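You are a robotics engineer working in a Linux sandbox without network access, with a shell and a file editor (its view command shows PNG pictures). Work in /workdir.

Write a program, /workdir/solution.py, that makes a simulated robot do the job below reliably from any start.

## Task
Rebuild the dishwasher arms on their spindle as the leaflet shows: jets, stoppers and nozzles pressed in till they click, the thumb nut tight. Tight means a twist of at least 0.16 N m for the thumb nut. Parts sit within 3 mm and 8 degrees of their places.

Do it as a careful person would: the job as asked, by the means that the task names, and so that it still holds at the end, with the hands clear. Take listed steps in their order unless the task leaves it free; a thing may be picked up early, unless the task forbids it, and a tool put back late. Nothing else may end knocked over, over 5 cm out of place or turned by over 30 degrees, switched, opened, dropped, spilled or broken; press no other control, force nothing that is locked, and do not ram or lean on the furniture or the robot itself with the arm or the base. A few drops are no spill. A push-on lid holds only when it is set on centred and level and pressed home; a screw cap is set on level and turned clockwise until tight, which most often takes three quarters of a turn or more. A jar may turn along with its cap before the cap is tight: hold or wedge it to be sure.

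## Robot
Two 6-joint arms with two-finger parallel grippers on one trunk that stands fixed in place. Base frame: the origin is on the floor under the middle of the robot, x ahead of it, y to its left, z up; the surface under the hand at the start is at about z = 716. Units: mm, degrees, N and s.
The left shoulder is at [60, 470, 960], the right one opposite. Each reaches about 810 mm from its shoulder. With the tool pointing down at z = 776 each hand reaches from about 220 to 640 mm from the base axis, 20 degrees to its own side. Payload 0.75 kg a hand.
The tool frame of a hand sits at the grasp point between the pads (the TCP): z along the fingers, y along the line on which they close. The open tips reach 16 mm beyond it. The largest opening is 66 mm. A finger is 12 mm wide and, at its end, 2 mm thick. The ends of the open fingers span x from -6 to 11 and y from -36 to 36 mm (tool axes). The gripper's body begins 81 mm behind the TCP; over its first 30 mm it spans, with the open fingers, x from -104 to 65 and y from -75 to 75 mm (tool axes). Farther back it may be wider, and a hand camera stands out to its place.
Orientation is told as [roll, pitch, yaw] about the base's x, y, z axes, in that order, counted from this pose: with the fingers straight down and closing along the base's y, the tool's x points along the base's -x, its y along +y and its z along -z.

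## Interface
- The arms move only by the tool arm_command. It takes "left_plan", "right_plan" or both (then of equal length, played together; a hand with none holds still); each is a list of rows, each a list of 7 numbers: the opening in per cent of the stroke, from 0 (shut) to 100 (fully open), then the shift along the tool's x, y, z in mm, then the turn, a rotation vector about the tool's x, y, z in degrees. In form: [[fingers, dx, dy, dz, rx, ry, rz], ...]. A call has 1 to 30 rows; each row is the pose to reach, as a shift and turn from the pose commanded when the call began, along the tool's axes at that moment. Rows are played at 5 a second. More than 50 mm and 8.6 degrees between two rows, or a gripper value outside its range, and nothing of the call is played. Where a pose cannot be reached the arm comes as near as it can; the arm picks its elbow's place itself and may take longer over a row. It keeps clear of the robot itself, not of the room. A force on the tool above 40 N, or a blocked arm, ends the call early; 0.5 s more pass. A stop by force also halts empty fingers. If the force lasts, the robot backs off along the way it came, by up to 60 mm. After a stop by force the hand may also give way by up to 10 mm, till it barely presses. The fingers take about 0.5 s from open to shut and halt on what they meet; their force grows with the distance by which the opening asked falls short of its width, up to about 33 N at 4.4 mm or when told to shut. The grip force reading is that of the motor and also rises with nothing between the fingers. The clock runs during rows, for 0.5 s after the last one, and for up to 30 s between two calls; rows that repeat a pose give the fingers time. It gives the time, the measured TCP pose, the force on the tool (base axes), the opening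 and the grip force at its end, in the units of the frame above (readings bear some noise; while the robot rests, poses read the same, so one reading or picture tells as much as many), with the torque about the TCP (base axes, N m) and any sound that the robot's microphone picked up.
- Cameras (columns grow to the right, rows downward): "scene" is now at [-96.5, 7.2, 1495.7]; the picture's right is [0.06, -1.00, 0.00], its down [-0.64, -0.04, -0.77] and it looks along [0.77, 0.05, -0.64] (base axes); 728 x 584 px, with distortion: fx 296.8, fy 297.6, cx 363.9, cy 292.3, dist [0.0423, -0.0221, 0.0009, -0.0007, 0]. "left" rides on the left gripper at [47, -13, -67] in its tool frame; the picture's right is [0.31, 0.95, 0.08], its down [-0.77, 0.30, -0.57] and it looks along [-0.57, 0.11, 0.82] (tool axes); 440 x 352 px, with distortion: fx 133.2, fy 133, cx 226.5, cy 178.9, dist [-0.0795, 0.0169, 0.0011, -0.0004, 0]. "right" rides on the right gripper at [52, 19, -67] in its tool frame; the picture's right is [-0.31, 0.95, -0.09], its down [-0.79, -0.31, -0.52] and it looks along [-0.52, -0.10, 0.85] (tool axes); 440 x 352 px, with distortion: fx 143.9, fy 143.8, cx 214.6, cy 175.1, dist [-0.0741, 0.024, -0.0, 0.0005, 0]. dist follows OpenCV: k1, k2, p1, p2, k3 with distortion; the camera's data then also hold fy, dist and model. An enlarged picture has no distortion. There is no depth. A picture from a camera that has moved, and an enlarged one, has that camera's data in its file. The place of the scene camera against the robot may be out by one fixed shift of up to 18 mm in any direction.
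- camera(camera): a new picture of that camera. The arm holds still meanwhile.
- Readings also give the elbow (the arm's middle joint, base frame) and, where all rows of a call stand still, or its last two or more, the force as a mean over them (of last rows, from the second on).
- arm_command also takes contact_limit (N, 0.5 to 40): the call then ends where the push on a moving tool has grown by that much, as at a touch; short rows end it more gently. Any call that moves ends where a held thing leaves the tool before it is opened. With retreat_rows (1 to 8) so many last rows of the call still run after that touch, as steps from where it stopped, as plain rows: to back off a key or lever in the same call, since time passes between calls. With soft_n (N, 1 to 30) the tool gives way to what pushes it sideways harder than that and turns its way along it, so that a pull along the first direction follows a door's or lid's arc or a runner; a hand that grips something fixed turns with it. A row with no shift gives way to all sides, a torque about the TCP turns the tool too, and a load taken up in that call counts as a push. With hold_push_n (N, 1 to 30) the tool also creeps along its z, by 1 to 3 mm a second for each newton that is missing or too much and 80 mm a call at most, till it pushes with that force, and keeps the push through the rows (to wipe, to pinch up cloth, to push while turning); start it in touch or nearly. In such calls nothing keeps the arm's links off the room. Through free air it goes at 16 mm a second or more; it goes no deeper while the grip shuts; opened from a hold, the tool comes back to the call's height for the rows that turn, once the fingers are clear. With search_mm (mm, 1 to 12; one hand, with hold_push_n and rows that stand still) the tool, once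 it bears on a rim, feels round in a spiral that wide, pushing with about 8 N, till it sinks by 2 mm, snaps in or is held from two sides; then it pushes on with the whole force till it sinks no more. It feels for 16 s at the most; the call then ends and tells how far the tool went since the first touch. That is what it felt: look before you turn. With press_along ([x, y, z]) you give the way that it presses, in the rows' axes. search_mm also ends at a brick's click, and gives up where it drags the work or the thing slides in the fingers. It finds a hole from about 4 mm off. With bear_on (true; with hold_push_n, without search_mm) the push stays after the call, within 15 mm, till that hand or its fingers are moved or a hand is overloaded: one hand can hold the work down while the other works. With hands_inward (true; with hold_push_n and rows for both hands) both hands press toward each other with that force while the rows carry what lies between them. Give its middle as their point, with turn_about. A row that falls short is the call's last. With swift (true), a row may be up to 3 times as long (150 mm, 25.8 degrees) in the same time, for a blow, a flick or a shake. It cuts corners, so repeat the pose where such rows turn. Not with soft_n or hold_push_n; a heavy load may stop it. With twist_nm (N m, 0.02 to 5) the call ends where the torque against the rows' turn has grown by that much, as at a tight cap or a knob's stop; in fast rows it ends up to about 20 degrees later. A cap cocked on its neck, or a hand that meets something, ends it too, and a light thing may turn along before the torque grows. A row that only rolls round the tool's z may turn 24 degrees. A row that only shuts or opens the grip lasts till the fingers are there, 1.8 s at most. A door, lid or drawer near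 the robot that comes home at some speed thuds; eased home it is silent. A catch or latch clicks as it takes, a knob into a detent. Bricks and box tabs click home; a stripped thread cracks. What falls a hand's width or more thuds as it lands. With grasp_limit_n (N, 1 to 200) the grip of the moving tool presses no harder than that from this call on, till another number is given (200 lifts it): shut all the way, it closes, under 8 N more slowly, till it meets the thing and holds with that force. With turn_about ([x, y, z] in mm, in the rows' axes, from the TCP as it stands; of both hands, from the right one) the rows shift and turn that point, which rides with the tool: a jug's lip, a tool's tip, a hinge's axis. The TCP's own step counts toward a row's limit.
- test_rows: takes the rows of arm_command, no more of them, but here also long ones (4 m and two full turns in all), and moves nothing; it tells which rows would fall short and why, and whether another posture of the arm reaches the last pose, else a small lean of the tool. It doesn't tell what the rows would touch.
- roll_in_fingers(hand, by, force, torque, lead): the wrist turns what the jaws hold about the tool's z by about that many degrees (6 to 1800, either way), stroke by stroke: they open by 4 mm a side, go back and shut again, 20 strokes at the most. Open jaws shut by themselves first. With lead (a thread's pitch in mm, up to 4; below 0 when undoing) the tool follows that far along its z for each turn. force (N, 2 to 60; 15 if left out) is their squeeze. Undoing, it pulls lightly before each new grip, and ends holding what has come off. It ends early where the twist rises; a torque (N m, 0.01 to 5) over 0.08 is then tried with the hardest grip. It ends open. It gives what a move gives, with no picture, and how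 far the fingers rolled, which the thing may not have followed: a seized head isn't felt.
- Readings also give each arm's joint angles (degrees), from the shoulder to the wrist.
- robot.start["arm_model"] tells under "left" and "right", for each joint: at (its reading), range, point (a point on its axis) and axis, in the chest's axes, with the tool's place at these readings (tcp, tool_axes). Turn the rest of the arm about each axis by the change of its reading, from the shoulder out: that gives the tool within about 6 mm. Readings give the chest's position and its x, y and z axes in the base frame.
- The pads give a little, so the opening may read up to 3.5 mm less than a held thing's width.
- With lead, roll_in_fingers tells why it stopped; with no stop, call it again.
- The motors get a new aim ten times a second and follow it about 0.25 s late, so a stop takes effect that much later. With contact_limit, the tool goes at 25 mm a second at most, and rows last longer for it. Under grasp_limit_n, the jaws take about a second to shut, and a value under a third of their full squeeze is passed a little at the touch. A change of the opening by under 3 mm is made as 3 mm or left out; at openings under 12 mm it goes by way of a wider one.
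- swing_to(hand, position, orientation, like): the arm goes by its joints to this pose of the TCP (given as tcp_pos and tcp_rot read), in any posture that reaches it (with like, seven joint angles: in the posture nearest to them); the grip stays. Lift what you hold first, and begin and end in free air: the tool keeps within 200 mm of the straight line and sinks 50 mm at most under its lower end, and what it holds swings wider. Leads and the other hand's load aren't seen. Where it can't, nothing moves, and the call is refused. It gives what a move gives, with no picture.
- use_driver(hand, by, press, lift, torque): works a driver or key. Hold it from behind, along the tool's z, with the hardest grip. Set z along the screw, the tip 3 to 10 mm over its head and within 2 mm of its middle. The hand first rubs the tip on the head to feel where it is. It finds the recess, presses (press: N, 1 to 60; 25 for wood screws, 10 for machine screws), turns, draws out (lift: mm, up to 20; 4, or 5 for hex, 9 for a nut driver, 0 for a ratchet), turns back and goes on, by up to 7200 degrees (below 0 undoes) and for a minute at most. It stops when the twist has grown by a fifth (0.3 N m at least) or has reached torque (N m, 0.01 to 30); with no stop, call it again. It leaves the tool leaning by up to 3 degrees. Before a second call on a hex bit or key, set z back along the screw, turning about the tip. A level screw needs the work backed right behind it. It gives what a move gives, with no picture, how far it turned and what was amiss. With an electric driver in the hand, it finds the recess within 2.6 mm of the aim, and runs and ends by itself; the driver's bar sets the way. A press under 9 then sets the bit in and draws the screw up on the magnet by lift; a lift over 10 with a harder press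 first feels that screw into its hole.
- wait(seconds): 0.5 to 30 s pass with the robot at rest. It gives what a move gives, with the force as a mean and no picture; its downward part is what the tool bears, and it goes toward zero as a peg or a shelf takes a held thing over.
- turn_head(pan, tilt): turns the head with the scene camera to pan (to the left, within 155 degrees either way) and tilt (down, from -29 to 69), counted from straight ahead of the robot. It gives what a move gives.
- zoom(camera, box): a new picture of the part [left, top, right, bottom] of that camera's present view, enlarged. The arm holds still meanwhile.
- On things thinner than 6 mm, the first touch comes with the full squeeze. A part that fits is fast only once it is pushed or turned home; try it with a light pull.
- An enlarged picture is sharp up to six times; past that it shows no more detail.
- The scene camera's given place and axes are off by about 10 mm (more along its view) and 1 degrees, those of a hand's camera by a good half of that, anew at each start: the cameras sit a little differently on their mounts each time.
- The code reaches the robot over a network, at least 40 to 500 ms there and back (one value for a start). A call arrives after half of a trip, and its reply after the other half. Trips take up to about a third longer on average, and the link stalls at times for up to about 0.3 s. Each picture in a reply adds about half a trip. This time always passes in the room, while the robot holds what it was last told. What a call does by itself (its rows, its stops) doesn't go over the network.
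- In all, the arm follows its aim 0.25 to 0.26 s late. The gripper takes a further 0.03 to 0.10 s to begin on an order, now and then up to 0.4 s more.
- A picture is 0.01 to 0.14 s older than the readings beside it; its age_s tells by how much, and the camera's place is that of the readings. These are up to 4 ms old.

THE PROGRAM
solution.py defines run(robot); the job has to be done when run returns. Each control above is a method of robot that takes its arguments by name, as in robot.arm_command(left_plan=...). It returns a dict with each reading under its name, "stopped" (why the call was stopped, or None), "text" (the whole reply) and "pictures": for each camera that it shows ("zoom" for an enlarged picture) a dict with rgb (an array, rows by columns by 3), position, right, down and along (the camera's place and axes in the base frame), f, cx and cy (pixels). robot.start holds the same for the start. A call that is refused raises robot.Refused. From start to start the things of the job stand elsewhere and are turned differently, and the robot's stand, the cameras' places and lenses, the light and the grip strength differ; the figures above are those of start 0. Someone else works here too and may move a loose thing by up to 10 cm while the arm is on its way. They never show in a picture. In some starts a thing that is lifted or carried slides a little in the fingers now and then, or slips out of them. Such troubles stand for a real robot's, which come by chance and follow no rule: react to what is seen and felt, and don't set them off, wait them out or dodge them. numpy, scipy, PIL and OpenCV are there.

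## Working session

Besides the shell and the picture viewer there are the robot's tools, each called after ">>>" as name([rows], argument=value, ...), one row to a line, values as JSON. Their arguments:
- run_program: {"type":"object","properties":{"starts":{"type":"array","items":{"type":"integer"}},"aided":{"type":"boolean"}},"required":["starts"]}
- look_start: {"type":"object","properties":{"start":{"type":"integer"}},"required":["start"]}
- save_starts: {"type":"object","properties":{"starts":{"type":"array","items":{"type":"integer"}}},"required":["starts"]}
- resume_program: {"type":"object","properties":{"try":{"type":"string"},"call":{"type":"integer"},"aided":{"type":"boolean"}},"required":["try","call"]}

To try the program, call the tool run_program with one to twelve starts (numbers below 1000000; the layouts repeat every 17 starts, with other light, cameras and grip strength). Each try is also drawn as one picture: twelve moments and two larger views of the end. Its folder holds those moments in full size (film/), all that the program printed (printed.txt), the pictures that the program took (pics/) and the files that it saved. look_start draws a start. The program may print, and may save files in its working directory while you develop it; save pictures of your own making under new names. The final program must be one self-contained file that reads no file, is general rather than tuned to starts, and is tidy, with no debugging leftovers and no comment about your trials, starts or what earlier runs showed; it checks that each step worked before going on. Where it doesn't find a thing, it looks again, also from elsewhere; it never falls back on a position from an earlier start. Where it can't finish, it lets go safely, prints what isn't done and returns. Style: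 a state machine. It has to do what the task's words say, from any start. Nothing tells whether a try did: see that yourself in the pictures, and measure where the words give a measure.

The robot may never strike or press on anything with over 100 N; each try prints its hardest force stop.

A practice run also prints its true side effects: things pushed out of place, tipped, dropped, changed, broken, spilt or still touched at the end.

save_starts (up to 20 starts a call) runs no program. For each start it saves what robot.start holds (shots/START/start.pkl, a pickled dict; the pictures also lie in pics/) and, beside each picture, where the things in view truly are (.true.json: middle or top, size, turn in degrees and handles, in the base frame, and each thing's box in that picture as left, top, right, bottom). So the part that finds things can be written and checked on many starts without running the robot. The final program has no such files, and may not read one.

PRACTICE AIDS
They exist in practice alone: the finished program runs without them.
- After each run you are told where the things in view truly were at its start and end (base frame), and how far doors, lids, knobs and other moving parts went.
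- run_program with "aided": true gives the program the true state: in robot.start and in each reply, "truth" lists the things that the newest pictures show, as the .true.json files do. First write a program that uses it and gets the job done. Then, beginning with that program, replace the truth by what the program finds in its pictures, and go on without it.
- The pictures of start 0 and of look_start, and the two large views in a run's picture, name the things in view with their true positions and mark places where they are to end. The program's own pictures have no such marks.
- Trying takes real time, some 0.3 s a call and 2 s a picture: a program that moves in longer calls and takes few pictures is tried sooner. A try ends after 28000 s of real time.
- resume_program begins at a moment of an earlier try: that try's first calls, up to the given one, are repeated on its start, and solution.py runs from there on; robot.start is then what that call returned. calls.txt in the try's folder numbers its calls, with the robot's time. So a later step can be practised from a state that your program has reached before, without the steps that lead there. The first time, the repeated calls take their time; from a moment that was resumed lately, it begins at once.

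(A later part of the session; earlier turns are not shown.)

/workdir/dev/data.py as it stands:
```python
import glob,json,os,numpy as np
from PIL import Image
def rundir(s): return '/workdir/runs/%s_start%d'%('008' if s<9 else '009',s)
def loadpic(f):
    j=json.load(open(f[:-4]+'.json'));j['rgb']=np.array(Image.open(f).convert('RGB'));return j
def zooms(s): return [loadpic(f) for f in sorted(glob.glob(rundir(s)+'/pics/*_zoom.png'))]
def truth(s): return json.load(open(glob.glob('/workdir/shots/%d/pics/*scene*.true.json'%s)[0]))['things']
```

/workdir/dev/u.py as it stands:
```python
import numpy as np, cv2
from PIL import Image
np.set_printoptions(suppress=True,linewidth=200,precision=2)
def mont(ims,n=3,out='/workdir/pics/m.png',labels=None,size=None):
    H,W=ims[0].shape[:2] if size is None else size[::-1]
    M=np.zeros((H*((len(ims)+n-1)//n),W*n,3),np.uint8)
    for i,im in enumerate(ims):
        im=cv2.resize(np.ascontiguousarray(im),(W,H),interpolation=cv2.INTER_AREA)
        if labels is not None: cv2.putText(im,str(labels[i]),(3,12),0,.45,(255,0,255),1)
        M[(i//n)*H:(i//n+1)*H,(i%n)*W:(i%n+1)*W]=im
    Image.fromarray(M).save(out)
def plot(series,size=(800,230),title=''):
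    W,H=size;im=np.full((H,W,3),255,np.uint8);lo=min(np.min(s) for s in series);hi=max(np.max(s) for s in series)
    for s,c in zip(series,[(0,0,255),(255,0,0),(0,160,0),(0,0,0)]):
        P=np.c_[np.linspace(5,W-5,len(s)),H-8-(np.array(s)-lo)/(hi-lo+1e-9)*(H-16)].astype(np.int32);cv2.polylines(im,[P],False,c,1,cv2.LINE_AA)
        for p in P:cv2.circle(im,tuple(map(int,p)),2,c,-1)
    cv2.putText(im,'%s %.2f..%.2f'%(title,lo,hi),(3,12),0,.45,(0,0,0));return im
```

```bash
cd /workdir; cat src/b_solids.py src/e_view.py
```

```text
# ---------------------------------------------------------------- solids and their outlines

# For each paint, the mix of red, green, blue and warmth that is higher inside an outline than outside.
BRIGHT, BLACK, BLUE, RED, YELLOW, NAVY, BRASS = range(7)
PAINT_MIX = np.array([[.5, 0, .5, 0], [-.4, -.5, -.3, 0], [-.8, 0, .6, 0], [.6, -.8, 0, 0], [.8, 0, -.8, 0],
                      [-.3, -1, 1, 0], [0, 0, 0, 1]], np.float32)


def ring(radius, spacing):
    """Outward and tangent directions round a level circle."""
    count = int(np.clip(2 * np.pi * radius / spacing, 12, 72))
    angles = (np.arange(count) + .5) * 2 * np.pi / count
    outward = np.c_[np.cos(angles), np.sin(angles), np.zeros(count)]
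    return outward, np.cross(UP, outward)


def slab_span(start, rays, low, high):
    """Where rays enter and leave the range low..high of one coordinate."""
    rays = np.where(np.abs(rays) < 1e-9, 1e-9, rays)
    first, second = (low - start) / rays, (high - start) / rays
    return np.minimum(first, second), np.maximum(first, second)


class Solid:
    """A convex piece of a thing, in the thing's frame."""
    paint, bevels, corners = BLACK, (0.0, 0.0), None

    def outline(self, eye, spacing):
        """The edges to look for from the eye: runs of points, tangents and outward directions."""
        return []

    def hides(self, eye, rays, grow):
        """Where rays from the eye enter and leave the solid, grown by so much."""
        return np.ones(len(rays)), np.zeros(len(rays))


class Block(Solid):
    """A centred box, seen by the rim of its top."""

    def __init__(self, paint, long, wide, bottom, top):
        self.paint = paint
        self.low, self.high = np.array([-long / 2, -wide / 2, bottom]), np.array([long / 2, wide / 2, top])
        self.corners = np.array(list(itertools.product(*zip(self.low, self.high))))

    def outline(self, eye, spacing):
        parts = []
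        for axis, side in itertools.product((0, 1), (-1, 1)):
            along, outward = np.eye(3)[axis], side * np.eye(3)[1 - axis]
            half = self.high[axis] - 1.5
            steps = np.linspace(-half, half, int(np.clip(2 * half / spacing, 3, 130)))
            points = outward * self.high[1 - axis] + UP * self.high[2] + steps[:, None] * along
            parts.append((points, np.tile(along, (len(steps), 1)), np.tile(outward, (len(steps), 1))))
        return parts

    def hides(self, eye, rays, grow):
        spans = [slab_span(eye[i], rays[:, i], self.low[i] - grow, self.high[i] + grow) for i in range(3)]
        return np.max([s[0] for s in spans], 0), np.min([s[1] for s in spans], 0)


class Slab(Block):
    """A painted box, seen by its silhouette."""

    def outline(self, eye, spacing):
        return [(points - UP * (self.high - self.low) * ((eye - points[0]) @ outward[0] > 0), tangents, outward)
                for points, tangents, outward in super().outline(eye, spacing)]


class Post(Solid):
    """An upright cylinder that only hides what is behind it."""

    def __init__(self, paint, diameter, bottom, top, x=0.0, y=0.0):
        self.paint, self.radius, self.bottom, self.top = paint, diameter / 2, bottom, top
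        self.centre = np.array([x, y, 0.0])
        self.corners = np.vstack([self.centre + ring(self.radius, 5)[0] * self.radius + UP * z for z in (bottom, top)])

    def hides(self, eye, rays, grow):
        offset = (eye - self.centre)[:2]
        a = (rays[:, :2] ** 2).sum(1) + 1e-9
        b = rays[:, :2] @ offset
        square = b * b - a * (offset @ offset - (self.radius + grow) ** 2)
        root = np.where(square > 0, np.sqrt(np.abs(square)), -1.0)
        enter, leave = slab_span(eye[2], rays[:, 2], self.bottom - grow, self.top + grow)
        return np.maximum(enter, (-b - root) / a), np.minimum(leave, (-b + root) / a)


class Disc(Post):
    """A cylinder with mirroring sides, seen by the rim of its top."""

    def outline(self, eye, spacing):
        outward, tangents = ring(self.radius, spacing)
        return [(self.centre + outward * self.radius + UP * self.top, tangents, outward)]


class Drum(Post):
    """A painted cylinder with bevelled ends, seen by its silhouette."""

    def __init__(self, paint, diameter, bottom, top, bevels=(0.0, 0.0)):
        super().__init__(paint, diameter, bottom, top)
        self.bevels = bevels

    def outline(self, eye, spacing):
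        outward, tangents = ring(self.radius, spacing)
        (lower, upper), r = self.bevels, self.radius
        corners = [(r - lower, self.bottom), (r, self.bottom + lower), (r, self.top - upper), (r - upper, self.top)]
        faces = [(0, -1), (1, -1), (1, 0), (1, 1), (0, 1)]
        parts = []
        for (radius, z), before, after in zip(corners, faces, faces[1:]):
            points = outward * radius + UP * z
            normals = [outward * side + UP * rise for side, rise in (before, after)]
            facing = [((eye - points) * normal).sum(1) > 0 for normal in normals]
            edge = facing[0] != facing[1]
            parts.append((points[edge], tangents[edge], unit(normals[0] + normals[1])[edge]))
        away = length(eye[:2])
        if away > 1.5 * r:
            low, high = self.bottom + lower, self.top - upper
            count = int(np.clip((high - low) * away / length(eye) / spacing, 1, 12))
            heights = low + (np.arange(count) + .5) / count * (high - low)
            for side in (-1, 1):
                normal = turn(UP * (heading(eye) + side * np.arccos(r / away)))[:, 0]
                parts.append((normal * r + heights[:, None] * UP, np.tile(UP, (count, 1)), np.tile(normal, (count, 1))))
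        return parts


class Hole(Solid):
    """The mouth of a bore in a top face."""

    def __init__(self, paint, diameter, z, x=0.0):
        self.paint, self.radius, self.centre = paint, diameter / 2, np.array([x, 0.0, z])

    def outline(self, eye, spacing):
        if eye[2] <= self.centre[2]:
            return []
        outward, tangents = ring(self.radius, spacing)
        return [(self.centre + outward * self.radius, tangents, -outward)]



class Hull(Solid):
    """The hull of rectangles, each given as its z, its span in x and its span in y."""

    def __init__(self, sections, side=1):
        self.side = side
        self.corners = np.array([(x, side * y, z) for z, xs, ys in sections for x in xs for y in ys], float)
        self.planes = ConvexHull(self.corners).equations

    def hides(self, eye, rays, grow):
        speed = rays @ self.planes[:, :3].T + 1e-9
        cross = (grow - self.planes @ np.r_[eye, 1]) / speed
        return np.where(speed < 0, cross, -np.inf).max(1), np.where(speed > 0, cross, np.inf).min(1)


class Blade(Hull):
    """The tapered end of a finger, seen by three of its edges."""

    def outline(self, eye, spacing):
        edges = [((7.46, 1.87, 16), (.202, .44, -1), (1, 1, 0), 2, 30)]
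        if self.side * eye[1] < -6:
            edges += [((-2.46, -.07, 16), (-.354, .098, -1), (-1, 0, 0), 2, 40),
                      ((2.5, -.07, 16), (.5, 0, 0), (0, 0, 1), -7, 7)]
        mirror = np.array([1, self.side, 1])
        parts = []
        for origin, along, outward, first, last in edges:
            points = origin + np.arange(first, last + .1, 2)[:, None] * along
            parts.append(tuple(np.broadcast_to(v, points.shape) * mirror for v in (points, along, outward)))
        return parts


# ---------------------------------------------------------------- fitting outlines to pictures

MATCH = .55         # the share of an outline that must lie on edges
FEWEST_POINTS = 10  # with less of an outline in sight, a picture tells nothing of the thing

Outline = namedtuple('Outline', 'pixels normals paints owners flow')


def camera_pose(picture):
    axes = np.c_[picture['right'], picture['down'], picture['along']]
    return frame(picture['position'], Rotation.from_matrix(axes).as_matrix())


def with_warmth(colours, floor, scale):
    """The colours with a fourth channel that tells red from blue whatever the shading."""
    red, blue = colours[..., 0], colours[..., 2]
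    return np.dstack([colours, scale * (red - blue) / (red + blue + floor)])


def slopes(rgb, blur):
    """For each pixel and paint, the direction in which the paint fades: of unit length on a clear edge."""
    smooth = with_warmth(cv2.GaussianBlur(rgb, (0, 0), blur), 30, 120)
    across, down = (cv2.Sobel(smooth, -1, 1 - axis, axis, scale=-1 / 8) @ PAINT_MIX.T for axis in (0, 1))
    size = np.sqrt(across ** 2 + down ** 2 + 6)
    return across / size, down / size


def balanced(rgb):
    """The picture without its cast toward red or blue."""
    pixels = rgb[::4, ::4].reshape(-1, 3) + 1.0
    red, _, blue = pixels[pixels[:, 1] >= np.median(pixels[:, 1])].T
    return (rgb * np.median(red / blue) ** np.array([-.5, 0, .5])).astype(np.float32)


class View:
    """An undistorted picture, with the link of the camera that took it and the things that may show in it."""

    def __init__(self, picture, camera, things):
        self.rgb, self.camera, self.things, self.belief = balanced(picture['rgb']), camera, things, camera.belief
        self.focal, self.centre = picture['f'], np.array([picture['cx'], picture['cy']])
        self.size = np.array(self.rgb.shape[1::-1])
        self.light = cv2.GaussianBlur((self.rgb / 255) ** 2.2, (0, 0), .8)
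        self.slopes = slopes(self.rgb, 2)

    def project(self, points):
        """Pixels of points, and how far inside the picture they are."""
        seen = apply(inverse(self.camera.pose()), points)
        pixels = seen[..., :2] / np.maximum(seen[..., 2:], 1e-3) * self.focal + self.centre
        return pixels, np.minimum(pixels, self.size - 1 - pixels).min(-1)

    def in_sight(self, points, owners, things):
        eye = self.camera.pose()[:3, 3]
        clear = np.ones(len(points), bool)
        for index, thing in enumerate(things + [other for other in self.things if other.found and other not in things]):
            back = inverse(thing.pose())
            start = apply(back, eye)
            rays = apply(back, points) - start
            for solid in thing.kind.bodies:
                enter, leave = solid.hides(start, rays, .7)
                behind = (enter < leave) & (leave > 0) & (enter < 1)
                if isinstance(solid, Hull):
                    clear &= ~behind | (owners == index)
                elif behind.any():
                    core_enter, core_leave = solid.hides(start, rays, -.3 - max(solid.bevels))
                    clear &= ~(behind & ((leave < 1) | (core_enter < np.minimum(core_leave, 1))))
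        return clear

    def outline(self, things):
        """Where the belief puts the things' edges, and how they move in the picture as the belief changes."""
        camera = self.camera.pose()
        rows = [np.zeros((0, 11))]
        for index, thing in enumerate(things):
            pose = thing.pose()
            eye = apply(inverse(pose), camera[:3, 3])
            for solid in thing.kind.solids:
                for points, tangents, outward in solid.outline(eye, min(4 * length(eye) / self.focal, 3)):
                    rows.append(np.c_[apply(pose, points), tangents @ pose[:3, :3].T, outward @ pose[:3, :3].T,
                                      np.tile((solid.paint, index), (len(points), 1))])
        rows = np.vstack(rows)
        rows = rows[(self.project(rows[:, :3])[1] > 3) & ((rows[:, :3] - camera[:3, 3]) @ camera[:3, 2] < 1.3 * self.focal)]
        rows = rows[self.in_sight(rows[:, :3], rows[:, 10], things)]
        points = rows[:, :3]
        seen = apply(inverse(camera), points)
        gain = (camera[:3, :2].T - (seen[:, :2] / seen[:, 2:])[..., None] * camera[:3, 2]) * self.focal / seen[:, 2:, None]
        normals = unit(np.einsum('nij,nj->ni', gain, rows[:, 3:6]))[:, ::-1] * (1, -1)
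        normals *= np.sign(np.einsum('ni,nij,nj->n', normals, gain, rows[:, 6:9]))[:, None]
        paints, owners = rows[:, 9:].T.astype(int)
        levers = np.concatenate([gain, np.cross(points[:, None], gain)], 2)
        flow = np.zeros((len(points), 2, len(self.belief.mean)))
        own_motion = self.camera.motion()
        for index in np.unique(owners):
            flow[owners == index] = levers[owners == index] @ (things[index].motion() - own_motion)
        return Outline(self.project(points)[0], normals, paints, owners, flow)

    def rough_match(self, outline, root):
        """The likeliest draw from the belief that lays the outline near edges."""
        pixels, normals, paints, _, flow = (values[::len(outline.pixels) // 300 + 1] for values in outline)
        shifts, sizes, modes = np.linalg.svd(flow.reshape(2 * len(pixels), -1) @ root, full_matrices=False)
        wide = sizes * np.abs(shifts).max(0) > 1.5
        if not wide.any():
            return np.zeros(root.shape[1])
        dice = np.random.default_rng(0)
        best = np.zeros((1, wide.sum()))
        for scatter in (1.3, .5, .2, .07):
            draws = np.resize(best, (1200, wide.sum()))
            draws[len(best):] += scatter * dice.standard_normal(draws[len(best):].shape)
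            moved = pixels + ((draws * sizes[wide]) @ shifts[:, wide].T).reshape(len(draws), -1, 2)
            x, y = np.clip(moved + .5, 0, self.size - 1).astype(int).T
            fit = sum(slope[y, x, paints[:, None]] * normal[:, None] for slope, normal in zip(self.slopes, normals.T))
            best = draws[np.argsort(.5 * (draws ** 2).sum(1) - (np.maximum(fit, 0) ** 3).sum(0))[:12]]
        return best[0] @ modes[wide]

    def nearest_edges(self, outline, reach):
        """How far outward of each point an edge of its paint lies, in pixels, and how clear it is, from 0 to 1."""
        steps = np.arange(-reach - 1, reach + 1.01, .5)
        places = (outline.pixels[:, None] + steps[:, None] * outline.normals[:, None]).astype(np.float32)
        light = cv2.remap(self.light, places, None, cv2.INTER_CUBIC, borderMode=cv2.BORDER_REPLICATE)
        exposure = 116 / (np.abs(light).mean((1, 2))[:, None] + .003) ** .55
        paint = np.einsum('nsc,nc->ns', with_warmth(light, .012, 60 / exposure), PAINT_MIX[outline.paints]) * exposure
        fall = paint[:, :-2] - paint[:, 2:]
        before, here, after = fall[:, :-2], fall[:, 1:-1], fall[:, 2:]
        peaks = np.where((here >= before) & (here > after) & (here > 3), here, 0)
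        best = np.arange(len(peaks)), (peaks * np.exp(-(steps[2:-2] / reach) ** 2)).argmax(1)
        fine = .25 * (before[best] - after[best]) / np.minimum(before[best] - 2 * here[best] + after[best], -1e-6)
        return steps[2:-2][best[1]] + np.clip(fine, -.5, .5), np.minimum(peaks[best] / 8, 1)

    def match(self, things):
        """Fits the things' outlines. Gives each one's score and the belief that follows from those that match."""
        prior, root = self.belief.mean, self.belief.root()
        outline = self.outline(things)
        if len(outline.pixels) < FEWEST_POINTS:
            return {}, prior, self.belief.cov
        draw = self.rough_match(outline, root)
        for reach in (6, 3, 2):
            self.belief.mean = prior + root @ draw
            outline = self.outline(things)
            self.belief.mean = prior
            if len(outline.pixels) < FEWEST_POINTS:
                return {}, prior, self.belief.cov
            offsets, clearness = self.nearest_edges(outline, reach)
            gain = np.einsum('ni,nij->nj', outline.normals, outline.flow) @ root
            wanted = offsets + gain @ draw
            counts = np.bincount(outline.owners, minlength=len(things))
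            trust = clearness * 4 / (1 + counts[outline.owners] / 80)
            for scale in np.geomspace(reach / 2, .5, 4):
                weights = trust / (1 + ((wanted - gain @ draw) / scale) ** 2)
                draw = np.linalg.solve(gain.T * weights @ gain + np.eye(len(draw)), gain.T * weights @ wanted)
        hits = np.bincount(outline.owners, clearness * (np.abs(wanted - gain @ draw) < 1.2), len(things))
        shares = hits / np.maximum(counts, FEWEST_POINTS)
        weights *= shares[outline.owners] >= MATCH
        doubt = np.linalg.inv(gain.T * weights @ gain + np.eye(len(draw)))
        scores = {thing: share for thing, share, count in zip(things, shares, counts) if count >= FEWEST_POINTS}
        return scores, prior + root @ doubt @ (gain.T * weights @ wanted), root @ doubt @ root.T

    def absorb(self, things):
        """Updates the belief from the things that match; gives the score of each thing in sight."""
        scores = {}
        while things:
            latest, self.belief.mean, self.belief.cov = self.match(things)
            scores.update(latest)
            things = [thing for thing, score in latest.items() if score < MATCH]
            if len(things) == len(latest):
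                break
        return scores
```

```bash
cd /workdir; cat src/f_chart.py; cat dev/x4.py dev/debug.py dev/lg dev/resume.sh dev/ed.py
```

```text
# ---------------------------------------------------------------- the bench from above

CHART_LOW, CHART_HIGH, CELL = np.array([200, -680]), np.array([860, 460]), 2
CHART = np.dstack(np.meshgrid(*map(np.arange, CHART_LOW, CHART_HIGH, (CELL, CELL)), 0.0))


def cells(points):
    """Index into a chart for each point."""
    spots = np.clip((points[..., :2] - CHART_LOW) / CELL + .5, 0, np.array(CHART.shape[1::-1]) - 1).astype(int)
    return spots[..., 1], spots[..., 0]


def patch(points):
    """The cells of a chart that lie within the hull of the points."""
    corners = cv2.convexHull(((points[:, :2] - CHART_LOW) / CELL * 16).astype(np.int32))
    return cv2.fillConvexPoly(np.zeros(CHART.shape[:2], np.uint8), corners, 1, shift=4) > 0


def widened(chart, margin):
    size = 2 * round(margin / CELL) + 1
    return cv2.dilate(chart.astype(np.float32), cv2.getStructuringElement(cv2.MORPH_ELLIPSE, (size, size)))


class Chart:
    """The scene camera's views, laid onto a level plane at some height over the bench top."""

    def __init__(self, views, level=16):
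        self.eye, self.level = views[0].camera.pose()[:3, 3], level
        self.rgb, inside = np.zeros(CHART.shape, np.float32), np.zeros(CHART.shape[:2])
        for view in views:
            pixels, depth = view.project(CHART + UP * self.level)
            picture = cv2.remap(cv2.blur(view.rgb, (3, 3)), pixels.astype(np.float32), None, cv2.INTER_LINEAR)
            self.rgb[depth > inside] = picture[depth > inside]
            inside = np.maximum(inside, depth)
        self.seen = inside > 0
        tint = self.tint()
        red, green, blue = tint.transpose(2, 0, 1)
        self.covered = self.seen & ((np.abs(tint.mean(2) + .1) > .5) | (np.ptp(tint, axis=2) > .28))
        golden = (green - blue > .5) & (red - green > .15)
        self.painted = {BLUE: (blue - red > .7) & (blue - green > .45), RED: (red - green > 1.2) & (red - blue > 1),
                        YELLOW: golden, BRASS: golden, BLACK: (green < -.7) & (np.abs(red - blue - .25) < .7)}

    def tint(self):
        """The logarithm of each cell's colour over that of the bare bench."""
        light = np.log((self.rgb / 255) ** 2.2 + .004)
        light -= np.median(light[self.seen], 0)
        x, y = ((CHART[..., :2] - CHART_LOW) / (CHART_HIGH - CHART_LOW) * 2 - 1).transpose(2, 0, 1)
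        terms = np.dstack([x ** i * y ** j for i in range(5) for j in range(5 - i)])
        tint = light
        for limit in (.5, .35, .25, .2, .2):
            bare = self.seen & (np.abs(tint).max(2) < limit)
            known = terms[bare]
            tint = light - terms @ np.linalg.solve(known.T @ known + 40 * np.eye(15), known.T @ light[bare])
        return tint

    def along_sight(self, points, z):
        """Where the lines of sight through the points have the height z."""
        return self.eye + (points - self.eye) * (z - self.eye[2]) / (points[..., 2:] - self.eye[2])

    def shadow(self, things):
        """The cells in which the things show."""
        shadow = np.zeros(CHART.shape[:2], bool)
        for thing in things:
            for solid in thing.kind.bodies:
                shadow |= patch(self.along_sight(apply(thing.pose(), solid.corners), self.level))
        return shadow

    def clutter(self, things):
        """The heights of all else on the bench: small things are taken to be low, large ones to slope up like a leaflet."""
        other = self.covered & (widened(self.shadow(things), 8) == 0)
        other = ndimage.binary_fill_holes(ndimage.binary_opening(other, iterations=2))
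        labels = ndimage.label(other)[0]
        large = other & (np.bincount(labels.ravel())[labels] * CELL ** 2 > 3000)
        columns = np.arange(large.shape[1])
        behind_foot = columns - np.maximum.accumulate(np.where(large, 0, columns), axis=1)
        return np.where(large, np.minimum(10 + 1.8 * CELL * behind_foot, 280), 22 * other)

    def blobs(self, paint, skip):
        """The middles of the spots of this paint that are of a small part's size."""
        spots = (self.painted[paint] & self.seen & ~skip).astype(np.uint8)
        for operation in (cv2.MORPH_CLOSE, cv2.MORPH_OPEN):
            spots = cv2.morphologyEx(spots, operation, np.ones((3, 3)))
        _, _, stats, middles = cv2.connectedComponentsWithStats(spots)
        return [np.r_[CHART_LOW + middle * CELL, self.level] for (_, _, wide, high, area), middle in zip(stats, middles)
                if area * CELL ** 2 > 70 and max(wide, high) * CELL < 70]

    def likely_poses(self, kind, skip, count=3):
        """The poses at which the rim and the holes of a large thing lie best on edges."""
        top = kind.solids[0].high[2]
        runs = [run for solid in kind.solids if solid.paint == kind.paint for run in solid.outline(UP * 1000, 3)]
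        points, outward = (np.vstack([run[column] for run in runs]) for column in (0, 2))
        half = int(np.linalg.norm(points[:, :2], axis=1).max() / CELL) + 2
        edges = [np.ascontiguousarray(slope[..., kind.paint]) for slope in slopes(self.rgb, 1)]
        scores, yaws = np.zeros((2,) + CHART.shape[:2])
        for yaw in np.linspace(-np.pi, 0, half, endpoint=False):
            x, y, _ = np.round(points @ turn(UP * yaw).T / CELL).astype(int).T + half
            kernels = np.zeros((2, 2 * half + 1, 2 * half + 1), np.float32)
            kernels[:, y, x] = turn(UP * yaw)[:2] @ outward.T
            score = sum(cv2.filter2D(edge, -1, kernel, borderType=cv2.BORDER_CONSTANT) for edge, kernel in zip(edges, kernels))
            yaws[score > scores] = yaw
            scores = np.maximum(scores, score)
        scores[skip] = 0
        poses = []
        for _ in range(count):
            best = np.unravel_index(scores.argmax(), scores.shape)
            poses.append(flat(*self.along_sight(CHART[best] + UP * self.level, top)[:2], yaw=yaws[best]))
            scores[np.linalg.norm(CHART - CHART[best], axis=2) < 20] = 0
        return poses


def run(robot):
    global rise
    job=Job(robot);job.prepare();b=job.bench;real=rise;k=int(robot.start['right_tcp_pos'][0]*10)
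    def state(hand):
        hand.view();r=_REC[-1][2];p=hand.reading[:3,3]
        T=sorted([t for t in r['truth'] if t['size'][2]==22 and length((t['centre']-p)[:2])<108],key=lambda t:length((t['centre']-p)[:2]))
        return np.array([t['centre']+[t['tilt']] for t in T])
    for hand in job.hands:
        job.use(hand);tray=min(b.all_of(TRAY),key=lambda t:length(t.pose()[:3,3]-hand.shoulder()))
        for n,thing in enumerate(sorted([t for t in b.small if t.parent is tray],key=lambda t:length(t.pose()[:3,3]-hand.shoulder()))[:5]):
            rel=Relief(b,thing);free=widened(rel.heights,32)==0
            spots=[p for p in CHART[::8,::8].reshape(-1,3) if p[0]>265 and free[cells(p)] and 300<length((p-hand.shoulder())[:2])<520 and abs(p[1]+110)<420 and length(p-tray.pose()[:3,3])>165]
            spot=min(spots,key=lambda p:length(p-tray.pose()[:3,3]));seat=thing.local[:2,3]
            job.plan=best_plan([hand],thing,spun(frame(spot),thing.kind),rel)
            rise=lambda h,z:None;pick(hand,thing,job.plan.grip);rise=real;s0=state(hand);z0=s0[0,2];T=hand.pose();P=frame(apply(thing.pose(),UP*5))
            for attempt in range(5):
                k+=1;name='ABEFT'[k%5];to=unit((tray.pose()[:3,3]-P[:3,3])*[1,1,0]);ax=turn(UP*hand.outward(P[:3,3]))[:,1]
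                def at(z,tw=0,tilt=0,d=1):
                    q=hand.angles_for(nudged(P,np.r_[UP*z,ax*tilt*DEG])@inverse(P)@T@flat(0,0,0,tw*DEG));return q-d*hand.drag(q)
                tw={'B':10,'T':25}.get(name,0);tl=2*(name=='F')
                hand.follow([at(0,d=.7)],12);res=[]
                if name=='E':
                    hand.follow([at(22)],49);s=state(hand);res.append(s[:,2]-z0)
                else:
                  for zs in(np.arange(-2,6),np.arange(6,17)):
                    hand.follow([at(z,tw*(-1.)**z*(z<zs[-1]),tl*(-1.)**z*(z<zs[-1])) for z in zs],10)
                    s=state(hand);res.append(s[:,2]-z0)
                hand.goal=at(16,d=0);ok=s[1:,2].max()-z0<2
                log('RES',name,thing.kind.name,seat,'OK ' if ok else 'HUNG',*res,'drift',(s[0]-s0[0])[[0,1,3]],(s[1]-s0[1])[:2])
                if ok:break
                hand.move(shifted(T,UP*2),4)
            else:return
            tray.loosen(spread(3,0,0,3));hand.look();rise(hand,15);job.pass_on()

# ================= development only
import pickle as _pk, traceback as _tb, time as _time, io as _io, base64 as _b64, zlib as _zl
np.set_printoptions(suppress=True,linewidth=200,precision=2)
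_LOG=[];_REC=[];_SNAP={};_SPY=[None]
def log(*a):
    _LOG.append('[%d] '%len(_REC)+' '.join(str(x) for x in a))
def _strip(r):
    r=dict(r);r['pictures']={k:{a:b for a,b in v.items() if a!='rgb'} for k,v in (r.get('pictures') or {}).items()};return r
class _Spy:
    def __init__(s,robot): s._r=robot;s.start=robot.start;s.Refused=robot.Refused;_SPY[0]=s
    def __getattr__(s,n):
        def f(**kw):
            try:r=getattr(s._r,n)(**kw)
            except s.Refused as e:
                _REC.append((n,kw,str(e)));log('REFUSED',n,e);raise
            _REC.append((n,kw,_strip(r)))
            if n not in('zoom','camera'):
                h=kw.get('hand') or ('left' if 'left_plan' in kw else 'right');rows=kw.get(h+'_plan')
                extra={k:v for k,v in r.items() if not any(w in k for w in('truth','allow','mean','tcp_','wrist_f','ft_t','gripper_','joint ang','elbow','chest','head pan','text','pictures','stopped','time_s'))}
                log(n[:4],h[0],len(rows) if rows else '',np.round(rows[-1][:4]).astype(int) if rows else '',{k:np.round(v,2).tolist() for k,v in kw.items() if 'plan' not in k and k!='hand'} or '','->',r.get(h+'_tcp_pos'),'F',np.round(r.get(h+'_wrist_force')).astype(int),'w',r.get(h+'_gripper_width'),r.get('stopped') or '',extra or '')
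            return r
        return f
_absorb=View.absorb
def _abs(self,things,*a,**k):
    before=self.camera.pose();sc=_absorb(self,things,*a,**k)
    if sc:log('   see',' '.join('%s:%d'%(t.kind.name.split()[0][:4],100*v) for t,v in sc.items()),'cam',(gap(self.camera.pose(),before)/MM_AND_DEGREES).round(1))
    if '_HOOK' in globals():_HOOK(self,sc)
    return sc
View.absorb=_abs
def _dump(job):
    names={id(v):k for k,v in globals().items() if isinstance(v,Kind) or (isinstance(v,type) and k in('Job','Bench','Hand','Link','Thing','Belief','Chain','Seat','Plan','State','Worker'))}
    names.update({id(v):'FINGERS[%d]'%k for k,v in FINGERS.items()});names[id(_SPY[0])]='_SPY[0]'
    class P(_pk.Pickler):
        def persistent_id(s,o):
            if isinstance(o,np.ndarray) and o.dtype==np.uint8 and o.ndim==3:return 'np.zeros(%r,np.uint8)'%(o.shape,)
            return names.get(id(o))
    f=_io.BytesIO();P(f).dump(job);return _zl.compress(f.getvalue())
def _load(data):
    class U(_pk.Unpickler):
        def persistent_load(s,k):return eval(k,globals())
    return U(_io.BytesIO(_zl.decompress(data))).load()
def _wrap(name):
    g=getattr(Job,name)
    def f(self):
        log('STATE',name,_REC and not isinstance(_REC[-1][2],str) and _REC[-1][2].get('time_s'))
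        if '_HOOK' not in globals():_SNAP[len(_REC)]=_SNAP.get(len(_REC)) or _dump(self)
        return g(self)
    setattr(Job,name,f)
for _s in State:
    if hasattr(Job,_s.name.lower()):_wrap(_s.name.lower())
def _trouble(self,*a):
    Exception.__init__(self,*a);log('TROUBLE',*a)
Trouble.__init__=_trouble
_run=run
def run(robot):
    try:
        spy=_Spy(robot)
        if '_RESUME' in globals():
            job=_load(_b64.b64decode(_RESUME));globals().get('_experiment',Job.run)(job)
        else:_run(spy)
    except Exception:
        log(_tb.format_exc());print(_tb.format_exc()[-260:])
    if '_HOOK' not in globals():
        open('log.txt','w').write('\n'.join(_LOG)+'\n');_pk.dump((robot.start,_REC),open('rec.pkl','wb'));_pk.dump(_SNAP,open('snap.pkl','wb'))
#!/bin/bash
# lg RUN FROM TO [grep -v pattern]
awk -v a=$2 -v b=$3 '/^\[/{n=substr($1,2)+0} n>=a&&n<=b&&/^\[/' /workdir/runs/$1/log.txt | grep -v "${4:-NOTHING}" | sed 's/  */ /g;s/\[ /[/g;s/ \]/]/g;s/, / /g;s/fing:[0-9]* //g;s/arm_ //' | cut -c1-${W:-170}
#!/bin/bash
# resume.sh RUNDIR N [experiment.py]: dev build that goes on from snapshot N
cd /workdir; dev/build.sh ${3:-dev}
python3 -c "
import pickle,base64
print('_RESUME=%r'%base64.b64encode(pickle.load(open('runs/$1/snap.pkl','rb'))[$2]))" >> solution.py
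ls -la solution.py
def sub(f,a,b,n=1):
    import glob
    f=glob.glob('/workdir/src/%s_*.py'%f)[0] if len(f)==1 else f
    s=open(f).read();assert a in s,(f,a);open(f,'w').write(s.replace(a,b,n))
```

View /workdir/start0/pics/000_scene.png

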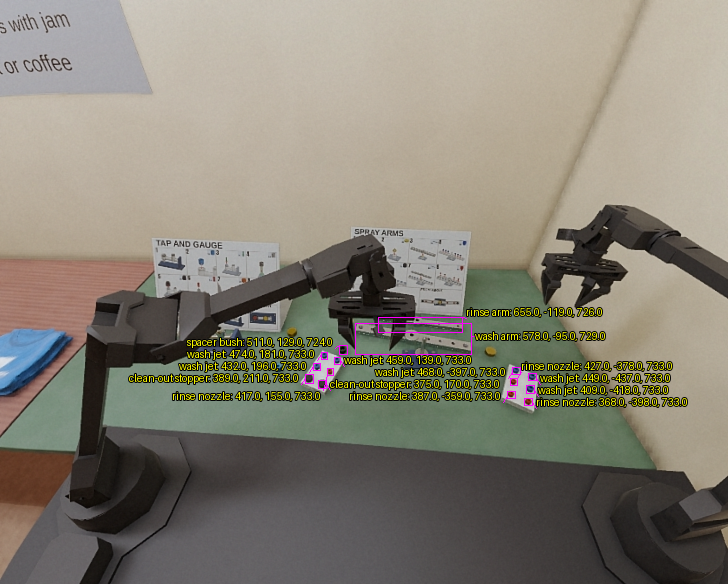

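```bash
cd /workdir; ls runs | tail -20; cat dev/pic.py; grep -n RES runs/019*/log.txt | cut -c1-260
```

```text
009_start9
010_start0
011_start1
011_start2
012_start0
012_start2
013_start0
013_start1
014_start0
014_start1
015_start3
016_start0
016_start1
017_start0
017_start1
017_start9
018_start1
018_start9
019_start1
019_start9
from lib import *
st,rec,f=recpics('/workdir/runs/'+sys.argv[1]);n=list(map(int,sys.argv[2:]))
mont([np.array(Image.open(f[i]).convert('RGB')) for i in n],min(len(n),3),labels=n,size=(440,352) if len(n)>2 else (660,528))
runs/019_start1/log.txt:98:[52] RES T jet [ 45. -22.] HUNG [6. 5. 6. 5. 5. 5.] [17. 14. 16. 14. 13. 12.] drift [0. 0. 1.] [-1.  2.]
runs/019_start1/log.txt:103:[58] RES A jet [ 45. -22.] HUNG [5. 3. 4. 3. 1. 1.] [16. 14. 15. 14. 12. 12.] drift [0. 0. 1.] [0. 2.]
runs/019_start1/log.txt:110:[66] RES B jet [ 45. -22.] HUNG [6. 3. 5. 3. 2. 2.] [17. 13. 15. 13. 12. 12.] drift [1. 0. 1.] [1. 2.]
runs/019_start1/log.txt:114:[70] RES E jet [ 45. -22.] HUNG [22. 19. 20. 19. 17. 17.] drift [-1. -1.  1.] [-1.  1.]
runs/019_start1/log.txt:119:[76] RES F jet [ 45. -22.] HUNG [7. 4. 6. 4. 3. 2.] [18. 14. 16. 14. 13. 13.] drift [1. 0. 1.] [1. 1.]
runs/019_start9/log.txt:92:[45] RES E nozzle [ 45. -22.] OK  [23.  0.  0.  1.  0.  0.] drift [-1. -1.  0.] [ 0. -1.]
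runs/019_start9/log.txt:143:[83] RES F nozzle [  0. -22.] OK  [7. 1. 0. 0. 0.] [19.  1.  0.  0.  0.] drift [ 1. -1.  0.] [1. 1.]
runs/019_start9/log.txt:199:[126] RES T jet [45. 22.] HUNG [7. 7. 7. 6.] [17. 17. 16. 15.] drift [1. 0. 1.] [-1.  2.]
runs/019_start9/log.txt:204:[132] RES A jet [45. 22.] HUNG [6. 5. 5. 4.] [18. 17. 16. 15.] drift [2. 0. 2.] [0. 2.]
runs/019_start9/log.txt:211:[140] RES B jet [45. 22.] HUNG [6. 5. 4. 3.] [17. 16. 15. 14.] drift [ 1. -1.  1.] [-1.  1.]
runs/019_start9/log.txt:215:[144] RES E jet [45. 22.] HUNG [21. 19. 19. 18.] drift [0. 2. 1.] [-2.  4.]
runs/019_start9/log.txt:220:[150] RES F jet [45. 22.] HUNG [7. 5. 4. 3.] [17. 15. 14. 13.] drift [0. 0. 1.] [-2.  2.]
```

```bash
cd /workdir; rm -f pics/m.png; cd dev; python3 pic.py 019_start9 45 83 126 132 2>&1 | tail -3; cd ..; dev/lg 019_start9 110 150; python3 - <<'E'
import pickle
st,rec=pickle.load(open('/workdir/runs/019_start9/rec.pkl','rb'))
for t in rec[131][2]['truth']: print({k:v for k,v in t.items() if k!='box'})
E
```

```text
[110] see tray:100 jet:92 stop:94 stop:100 cam [-0. -0. 0.3 -0. -0.1 -0.]
[110] stage 9 miss [0.3 -0.4 1.5] after look [0.5 -0.3 1.3]
[111] r 1 [44 2 -1 7] -> [339.3 -536.3 758.2] F [6 0 7] w 29.4 
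[112] see tray:100 jet:86 stop:94 stop:100 cam [0. -0. 0. -0. -0. -0.]
[112] stage 3 miss [0.7 0.5 -0.1] after look [0.6 0.6 -0.2]
[113] r 1 [44 2 -1 8] -> [337.8 -537.4 750.0] F [6 0 6] w 29.4 
[113] final [-0.17 -0.23 -0.18]
[114] r 2 [0 0 0 0] -> [337.6 -537.8 749.7] F [4 0 6] w 16.2 
[115] see tray:87 jet:100 jet:87 stop:84 stop:84 cam [-0. -0. -0.4 0. -0. 0.]
[115] held [4.76 -0.03 27.15] [-0.16 0.01 -0.99]
[117] r 1 [0 -9 1 -7] -> [337.3 -537.7 749.5] F [0 -1 -9] w 16.2 
[118] r 20 [0 -4 0 -3] -> [338.4 -537.7 751.3] F [-1 1 -9] w 16.2 
[119] r 20 [0 0 0 -2] -> [337.7 -537.9 753.4] F [1 0 -13] w 16.2 
[120] r 16 [0 0 0 -2] -> [339.5 -538.1 755.9] F [3 -1 -13] w 16.2 
[122] r 20 [0 0 0 -3] -> [338.4 -537.8 758.2] F [2 -2 -13] w 16.2 
[123] r 20 [0 0 0 -2] -> [338.2 -536.6 761.2] F [0 2 -12] w 16.2 
[124] r 20 [0 0 0 -2] -> [338.6 -537.2 763.8] F [0 2 -13] w 16.2 
[125] r 20 [0 0 0 -3] -> [338.2 -537.0 766.4] F [-1 0 -11] w 16.2 
[126] RES T jet [45. 22.] HUNG [7. 7. 7. 6.] [17. 17. 16. 15.] drift [1. 0. 1.] [-1. 2.]
[127] r 7 [0 14 -2 23] -> [335.5 -536.3 751.5] F [0 1 6] w 16.2 
[128] r 1 [0 -8 1 -4] -> [336.2 -536.7 751.2] F [-4 2 -4] w 16.2 
[129] r 8 [0 -4 1 -8] -> [338.9 -537.3 755.2] F [1 -1 -12] w 16.2 
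[131] r 11 [0 -1 1 -11] -> [339.7 -537.3 766.8] F [4 0 -14] w 16.2 
[132] RES A jet [45. 22.] HUNG [6. 5. 5. 4.] [18. 17. 16. 15.] drift [2. 0. 2.] [0. 2.]
[133] r 7 [0 14 -2 22] -> [336.8 -537.6 751.8] F [3 1 6] w 16.2 
[134] r 1 [0 -8 1 -4] -> [336.4 -537.6 751.3] F [-3 3 -3] w 16.2 
[135] r 20 [0 -4 1 -7] -> [337.6 -537.4 753.7] F [2 -2 -10] w 16.2 
[136] r 2 [0 0 0 -1] -> [338.6 -537.0 755.2] F [5 0 -11] w 16.2 
[138] r 20 [0 -1 0 -7] -> [339.2 -537.7 763.4] F [1 -2 -12] w 16.2 
[139] r 11 [0 0 0 -4] -> [338.3 -537.4 766.7] F [1 -1 -12] w 16.2 
[140] RES B jet [45. 22.] HUNG [6. 5. 4. 3.] [17. 16. 15. 14.] drift [1. -1. 1.] [-1. 1.]
[141] r 7 [0 14 -2 22] -> [337.3 -536.8 752.2] F [4 -1 6] w 16.2 
[142] r 1 [0 -8 1 -4] -> [337.2 -536.9 752.0] F [-4 -1 0] w 16.2 
[143] r 1 [0 -6 2 -24] -> [338.0 -534.7 770.5] F [-2 2 -14] w 16.2 
[144] RES E jet [45. 22.] HUNG [21. 19. 19. 18.] drift [0. 2. 1.] [-2. 4.]
[145] r 9 [0 15 -3 28] -> [336.5 -537.3 752.3] F [4 -2 7] w 16.2 
[146] r 1 [0 -8 1 -4] -> [336.1 -537.0 751.9] F [-3 2 -4] w 16.2 
[147] r 8 [0 -4 1 -8] -> [340.6 -538.6 756.1] F [12 -3 -10] w 16.2 
[149] r 11 [0 -1 1 -11] -> [337.8 -536.8 766.3] F [-1 1 -13] w 16.2 
[150] RES F jet [45. 22.] HUNG [7. 5. 4. 3.] [17. 15. 14. 13.] drift [0. 0. 1.] [-2. 2.]
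{'name': 'thrust washer', 'centre': [572.0, 31.0, 720.0], 'size': [34.0, 34.0, 6.0], 'yaw': -99.0, 'tilt': 0, 'foot_top_z': [717.0, 723.0]}
{'name': 'wash arm', 'centre': [476.0, -194.0, 730.0], 'size': [380.0, 48.0, 26.0], 'yaw': -103.0, 'tilt': 0, 'foot_top_z': [717.0, 743.0]}
{'name': 'spacer bush', 'centre': [508.0, -506.0, 725.0], 'size': [24.0, 24.0, 16.0], 'yaw': -67.0, 'tilt': 0, 'foot_top_z': [717.0, 733.0]}
{'name': 'rinse arm', 'centre': [543.0, -221.0, 727.0], 'size': [310.0, 36.0, 20.0], 'yaw': -97.0, 'tilt': 0, 'foot_top_z': [717.0, 737.0]}
{'name': 'wash jet', 'centre': [372.0, -503.0, 751.0], 'size': [18.0, 18.0, 22.0], 'yaw': -31.0, 'tilt': 2, 'foot_top_z': [739.0, 762.0]}
{'name': 'wash jet', 'centre': [311.0, 66.0, 734.0], 'size': [18.0, 18.0, 22.0], 'yaw': 91.0, 'tilt': 0, 'foot_top_z': [723.0, 745.0]}
{'name': 'wash jet', 'centre': [374.0, 75.0, 734.0], 'size': [18.0, 18.0, 22.0], 'yaw': 36.0, 'tilt': 0, 'foot_top_z': [723.0, 745.0]}
{'name': 'wash jet', 'centre': [339.0, -534.0, 752.0], 'size': [18.0, 18.0, 22.0], 'yaw': 28.0, 'tilt': 2, 'foot_top_z': [740.0, 763.0]}
{'name': 'wash jet', 'centre': [410.0, 49.0, 734.0], 'size': [18.0, 18.0, 22.0], 'yaw': -1.0, 'tilt': 0, 'foot_top_z': [723.0, 745.0]}
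{'name': 'wash jet', 'centre': [384.0, 13.0, 734.0], 'size': [18.0, 18.0, 22.0], 'yaw': -85.0, 'tilt': 0, 'foot_top_z': [723.0, 745.0]}
{'name': 'clean-out stopper', 'centre': [374.0, -441.0, 749.0], 'size': [23.0, 23.0, 22.0], 'yaw': -18.0, 'tilt': 2, 'foot_top_z': [737.0, 760.0]}
{'name': 'clean-out stopper', 'centre': [405.0, -472.0, 750.0], 'size': [23.0, 23.0, 22.0], 'yaw': 111.0, 'tilt': 2, 'foot_top_z': [739.0, 762.0]}
{'name': 'rinse nozzle', 'centre': [341.0, -322.0, 728.0], 'size': [15.0, 15.0, 22.0], 'yaw': -117.0, 'tilt': 0, 'foot_top_z': [717.0, 739.0]}
{'name': 'rinse nozzle', 'centre': [348.0, 40.0, 734.0], 'size': [15.0, 15.0, 22.0], 'yaw': 58.0, 'tilt': 0, 'foot_top_z': [723.0, 745.0]}
{'name': 'rinse nozzle', 'centre': [387.0, -323.0, 728.0], 'size': [15.0, 15.0, 22.0], 'yaw': 14.0, 'tilt': 0, 'foot_top_z': [717.0, 739.0]}
{'name': 'rinse nozzle', 'centre': [337.0, 102.0, 734.0], 'size': [15.0, 15.0, 22.0], 'yaw': 69.0, 'tilt': 0, 'foot_top_z': [723.0, 745.0]}
```

View /workdir/pics/m.png

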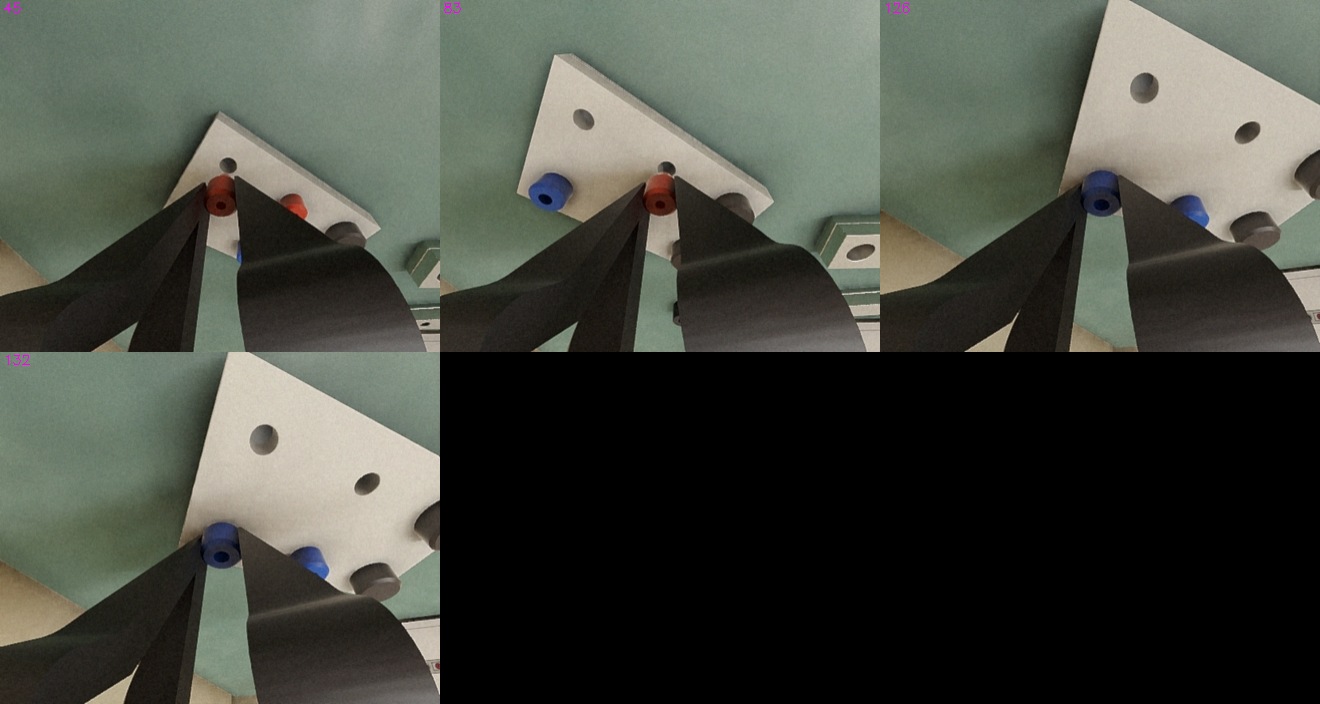

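```bash
cd /workdir; cat dev/lib.py; ls runs/010_start0 runs/010_start0/pics | head -80; cut -c1-150 runs/010_start0/calls.txt | sed -n 1,70p | awk '{print $1,$2,$3,$4,$5}' | tr '\n' ';'
```

```text
import glob,sys,pickle,time
sys.path.insert(0,'/workdir/dev')
from u import *
from data import *
for _f in sorted(glob.glob('/workdir/src/[a-y]_*.py')): exec(compile(open(_f).read(),_f,'exec'))
def drawv(view,things=None,k=2):
    things=[t for t in view.things if t.found] if things is None else things
    o=view.outline(things);im=cv2.resize(view.rgb.clip(0,255).astype(np.uint8),None,fx=k,fy=k,interpolation=cv2.INTER_CUBIC)
    if len(o.pixels):
        e,c=view.nearest_edges(o,2)
        for p,a,b in zip(o.pixels,e,c): cv2.circle(im,tuple(((p+.5)*k*16-8).astype(int)),14,(0,255,0) if b>.5 and abs(a)<1.2 else (255,0,0),-1,cv2.LINE_AA,4)
    return im
def recpics(d):
    st,rec=pickle.load(open(d+'/rec.pkl','rb'));fs=iter(sorted(glob.glob(d+'/pics/*_zoom.png'),key=lambda f:int(os.path.basename(f).split('_')[0])))
    return st,rec,{i+1:next(fs,None) for i,(n,k,r) in enumerate(rec) if n=='zoom'}
def loadbench(s):
    import __main__
    b,chart=pickle.load(open('/tmp/bench%d.pkl'%s,'rb'));K={k.name:k for k in globals().values() if isinstance(k,Kind)}
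    for t in b.things:t.kind=K[t.kind.name]
    b.robot=type('R',(),dict(start=pickle.load(open('/workdir/shots/%d/start.pkl'%s,'rb'))))
    tr={t['name']:np.array(t['centre']) for t in truth(s)};A=[];B=[]
    for t in(b.wash_arm,b.rinse_arm,b.small[0],b.small[1]):A.append(tr[t.kind.name][:2]);B.append(t.pose()[:2,3])
    A,B=np.array(A),np.array(B);a,c=(A-A.mean(0))@[1,1j],(B-B.mean(0))@[1,1j];R=turn(UP*np.angle((c*a.conj()).sum()))
    b.base.put(None,frame(np.r_[B.mean(0)-R[:2,:2]@A.mean(0),-truth(s)[0]['foot_top_z'][0]],R),spread())
    return b,Hand(b,'left'),Hand(b,'right')
runs/010_start0:
calls.txt
film
film.png
log.txt
pics
printed.txt
rec.pkl
solution.py

runs/010_start0/pics:
000_left.json
000_left.png
000_right.json
000_right.png
000_scene.json
000_scene.png
005_scene.json
005_scene.png
006_zoom.json
006_zoom.png
007_zoom.json
007_zoom.png
008_zoom.json
008_zoom.png
009_zoom.json
009_zoom.png
010_zoom.json
010_zoom.png
011_zoom.json
011_zoom.png
014_zoom.json
014_zoom.png
016_zoom.json
016_zoom.png
019_zoom.json
019_zoom.png
021_zoom.json
021_zoom.png
024_zoom.json
024_zoom.png
026_zoom.json
026_zoom.png
034_zoom.json
034_zoom.png
039_zoom.json
039_zoom.png
043_zoom.json
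043_zoom.png
047_zoom.json
047_zoom.png
050_zoom.json
050_zoom.png
052_zoom.json
052_zoom.png
054_zoom.json
054_zoom.png
056_zoom.json
056_zoom.png
058_zoom.json
058_zoom.png
061_zoom.json
061_zoom.png
063_zoom.json
063_zoom.png
065_zoom.json
065_zoom.png
067_zoom.json
067_zoom.png
069_zoom.json
069_zoom.png
072_zoom.json
072_zoom.png
074_zoom.json
074_zoom.png
077_zoom.json
077_zoom.png
078_zoom.json
078_zoom.png
080_zoom.json
1 2.8 s arm_command ;2 4.2 s arm_command ;3 5.4 s turn_head ;4 5.5 s camera ;5 5.6 s zoom ;6 5.8 s zoom ;7 5.9 s zoom ;8 6.1 s zoom ;9 6.2 s zoom ;10 6.4 s zoom ;11 16.0 s arm_command ;12 16.1 s zoom ;13 18.5 s arm_command ;14 18.6 s zoom ;15 21.5 s arm_command ;16 21.6 s zoom ;17 24.5 s arm_command ;18 24.6 s zoom ;19 26.8 s arm_command ;20 26.9 s zoom ;21 29.8 s arm_command ;22 29.9 s zoom ;23 33.1 s arm_command ;24 35.1 s arm_command ;25 39.7 s arm_command ;26 43.1 s arm_command ;27 44.1 s arm_command ;28 44.2 s zoom ;29 48.8 s arm_command ;30 52.4 s arm_command ;31 53.4 s arm_command ;32 53.5 s zoom ;33 58.7 s arm_command ;34 59.7 s arm_command ;35 59.8 s zoom ;36 65.4 s arm_command ;37 69.0 s arm_command ;38 69.1 s zoom ;39 70.4 s arm_command ;40 70.5 s zoom ;41 71.7 s arm_command ;42 71.7 s zoom ;43 72.6 s arm_command ;44 72.7 s zoom ;45 73.6 s arm_command ;46 73.7 s zoom ;47 74.6 s arm_command ;48 74.7 s zoom ;49 75.6 s arm_command ;50 75.7 s zoom ;51 76.7 s arm_command ;52 76.8 s zoom ;53 77.7 s arm_command ;54 77.8 s zoom ;55 78.7 s arm_command ;56 78.8 s zoom ;57 80.2 s arm_command ;58 80.2 s zoom ;59 82.2 s arm_command ;60 82.3 s zoom ;61 86.8 s arm_command ;62 86.9 s zoom ;63 88.4 s arm_command ;64 88.5 s zoom ;65 88.7 s zoom ;66 89.5 s arm_command ;67 89.6 s zoom ;68 90.7 s arm_command ;69 90.8 s zoom ;70 91.7 s arm_command ;
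```

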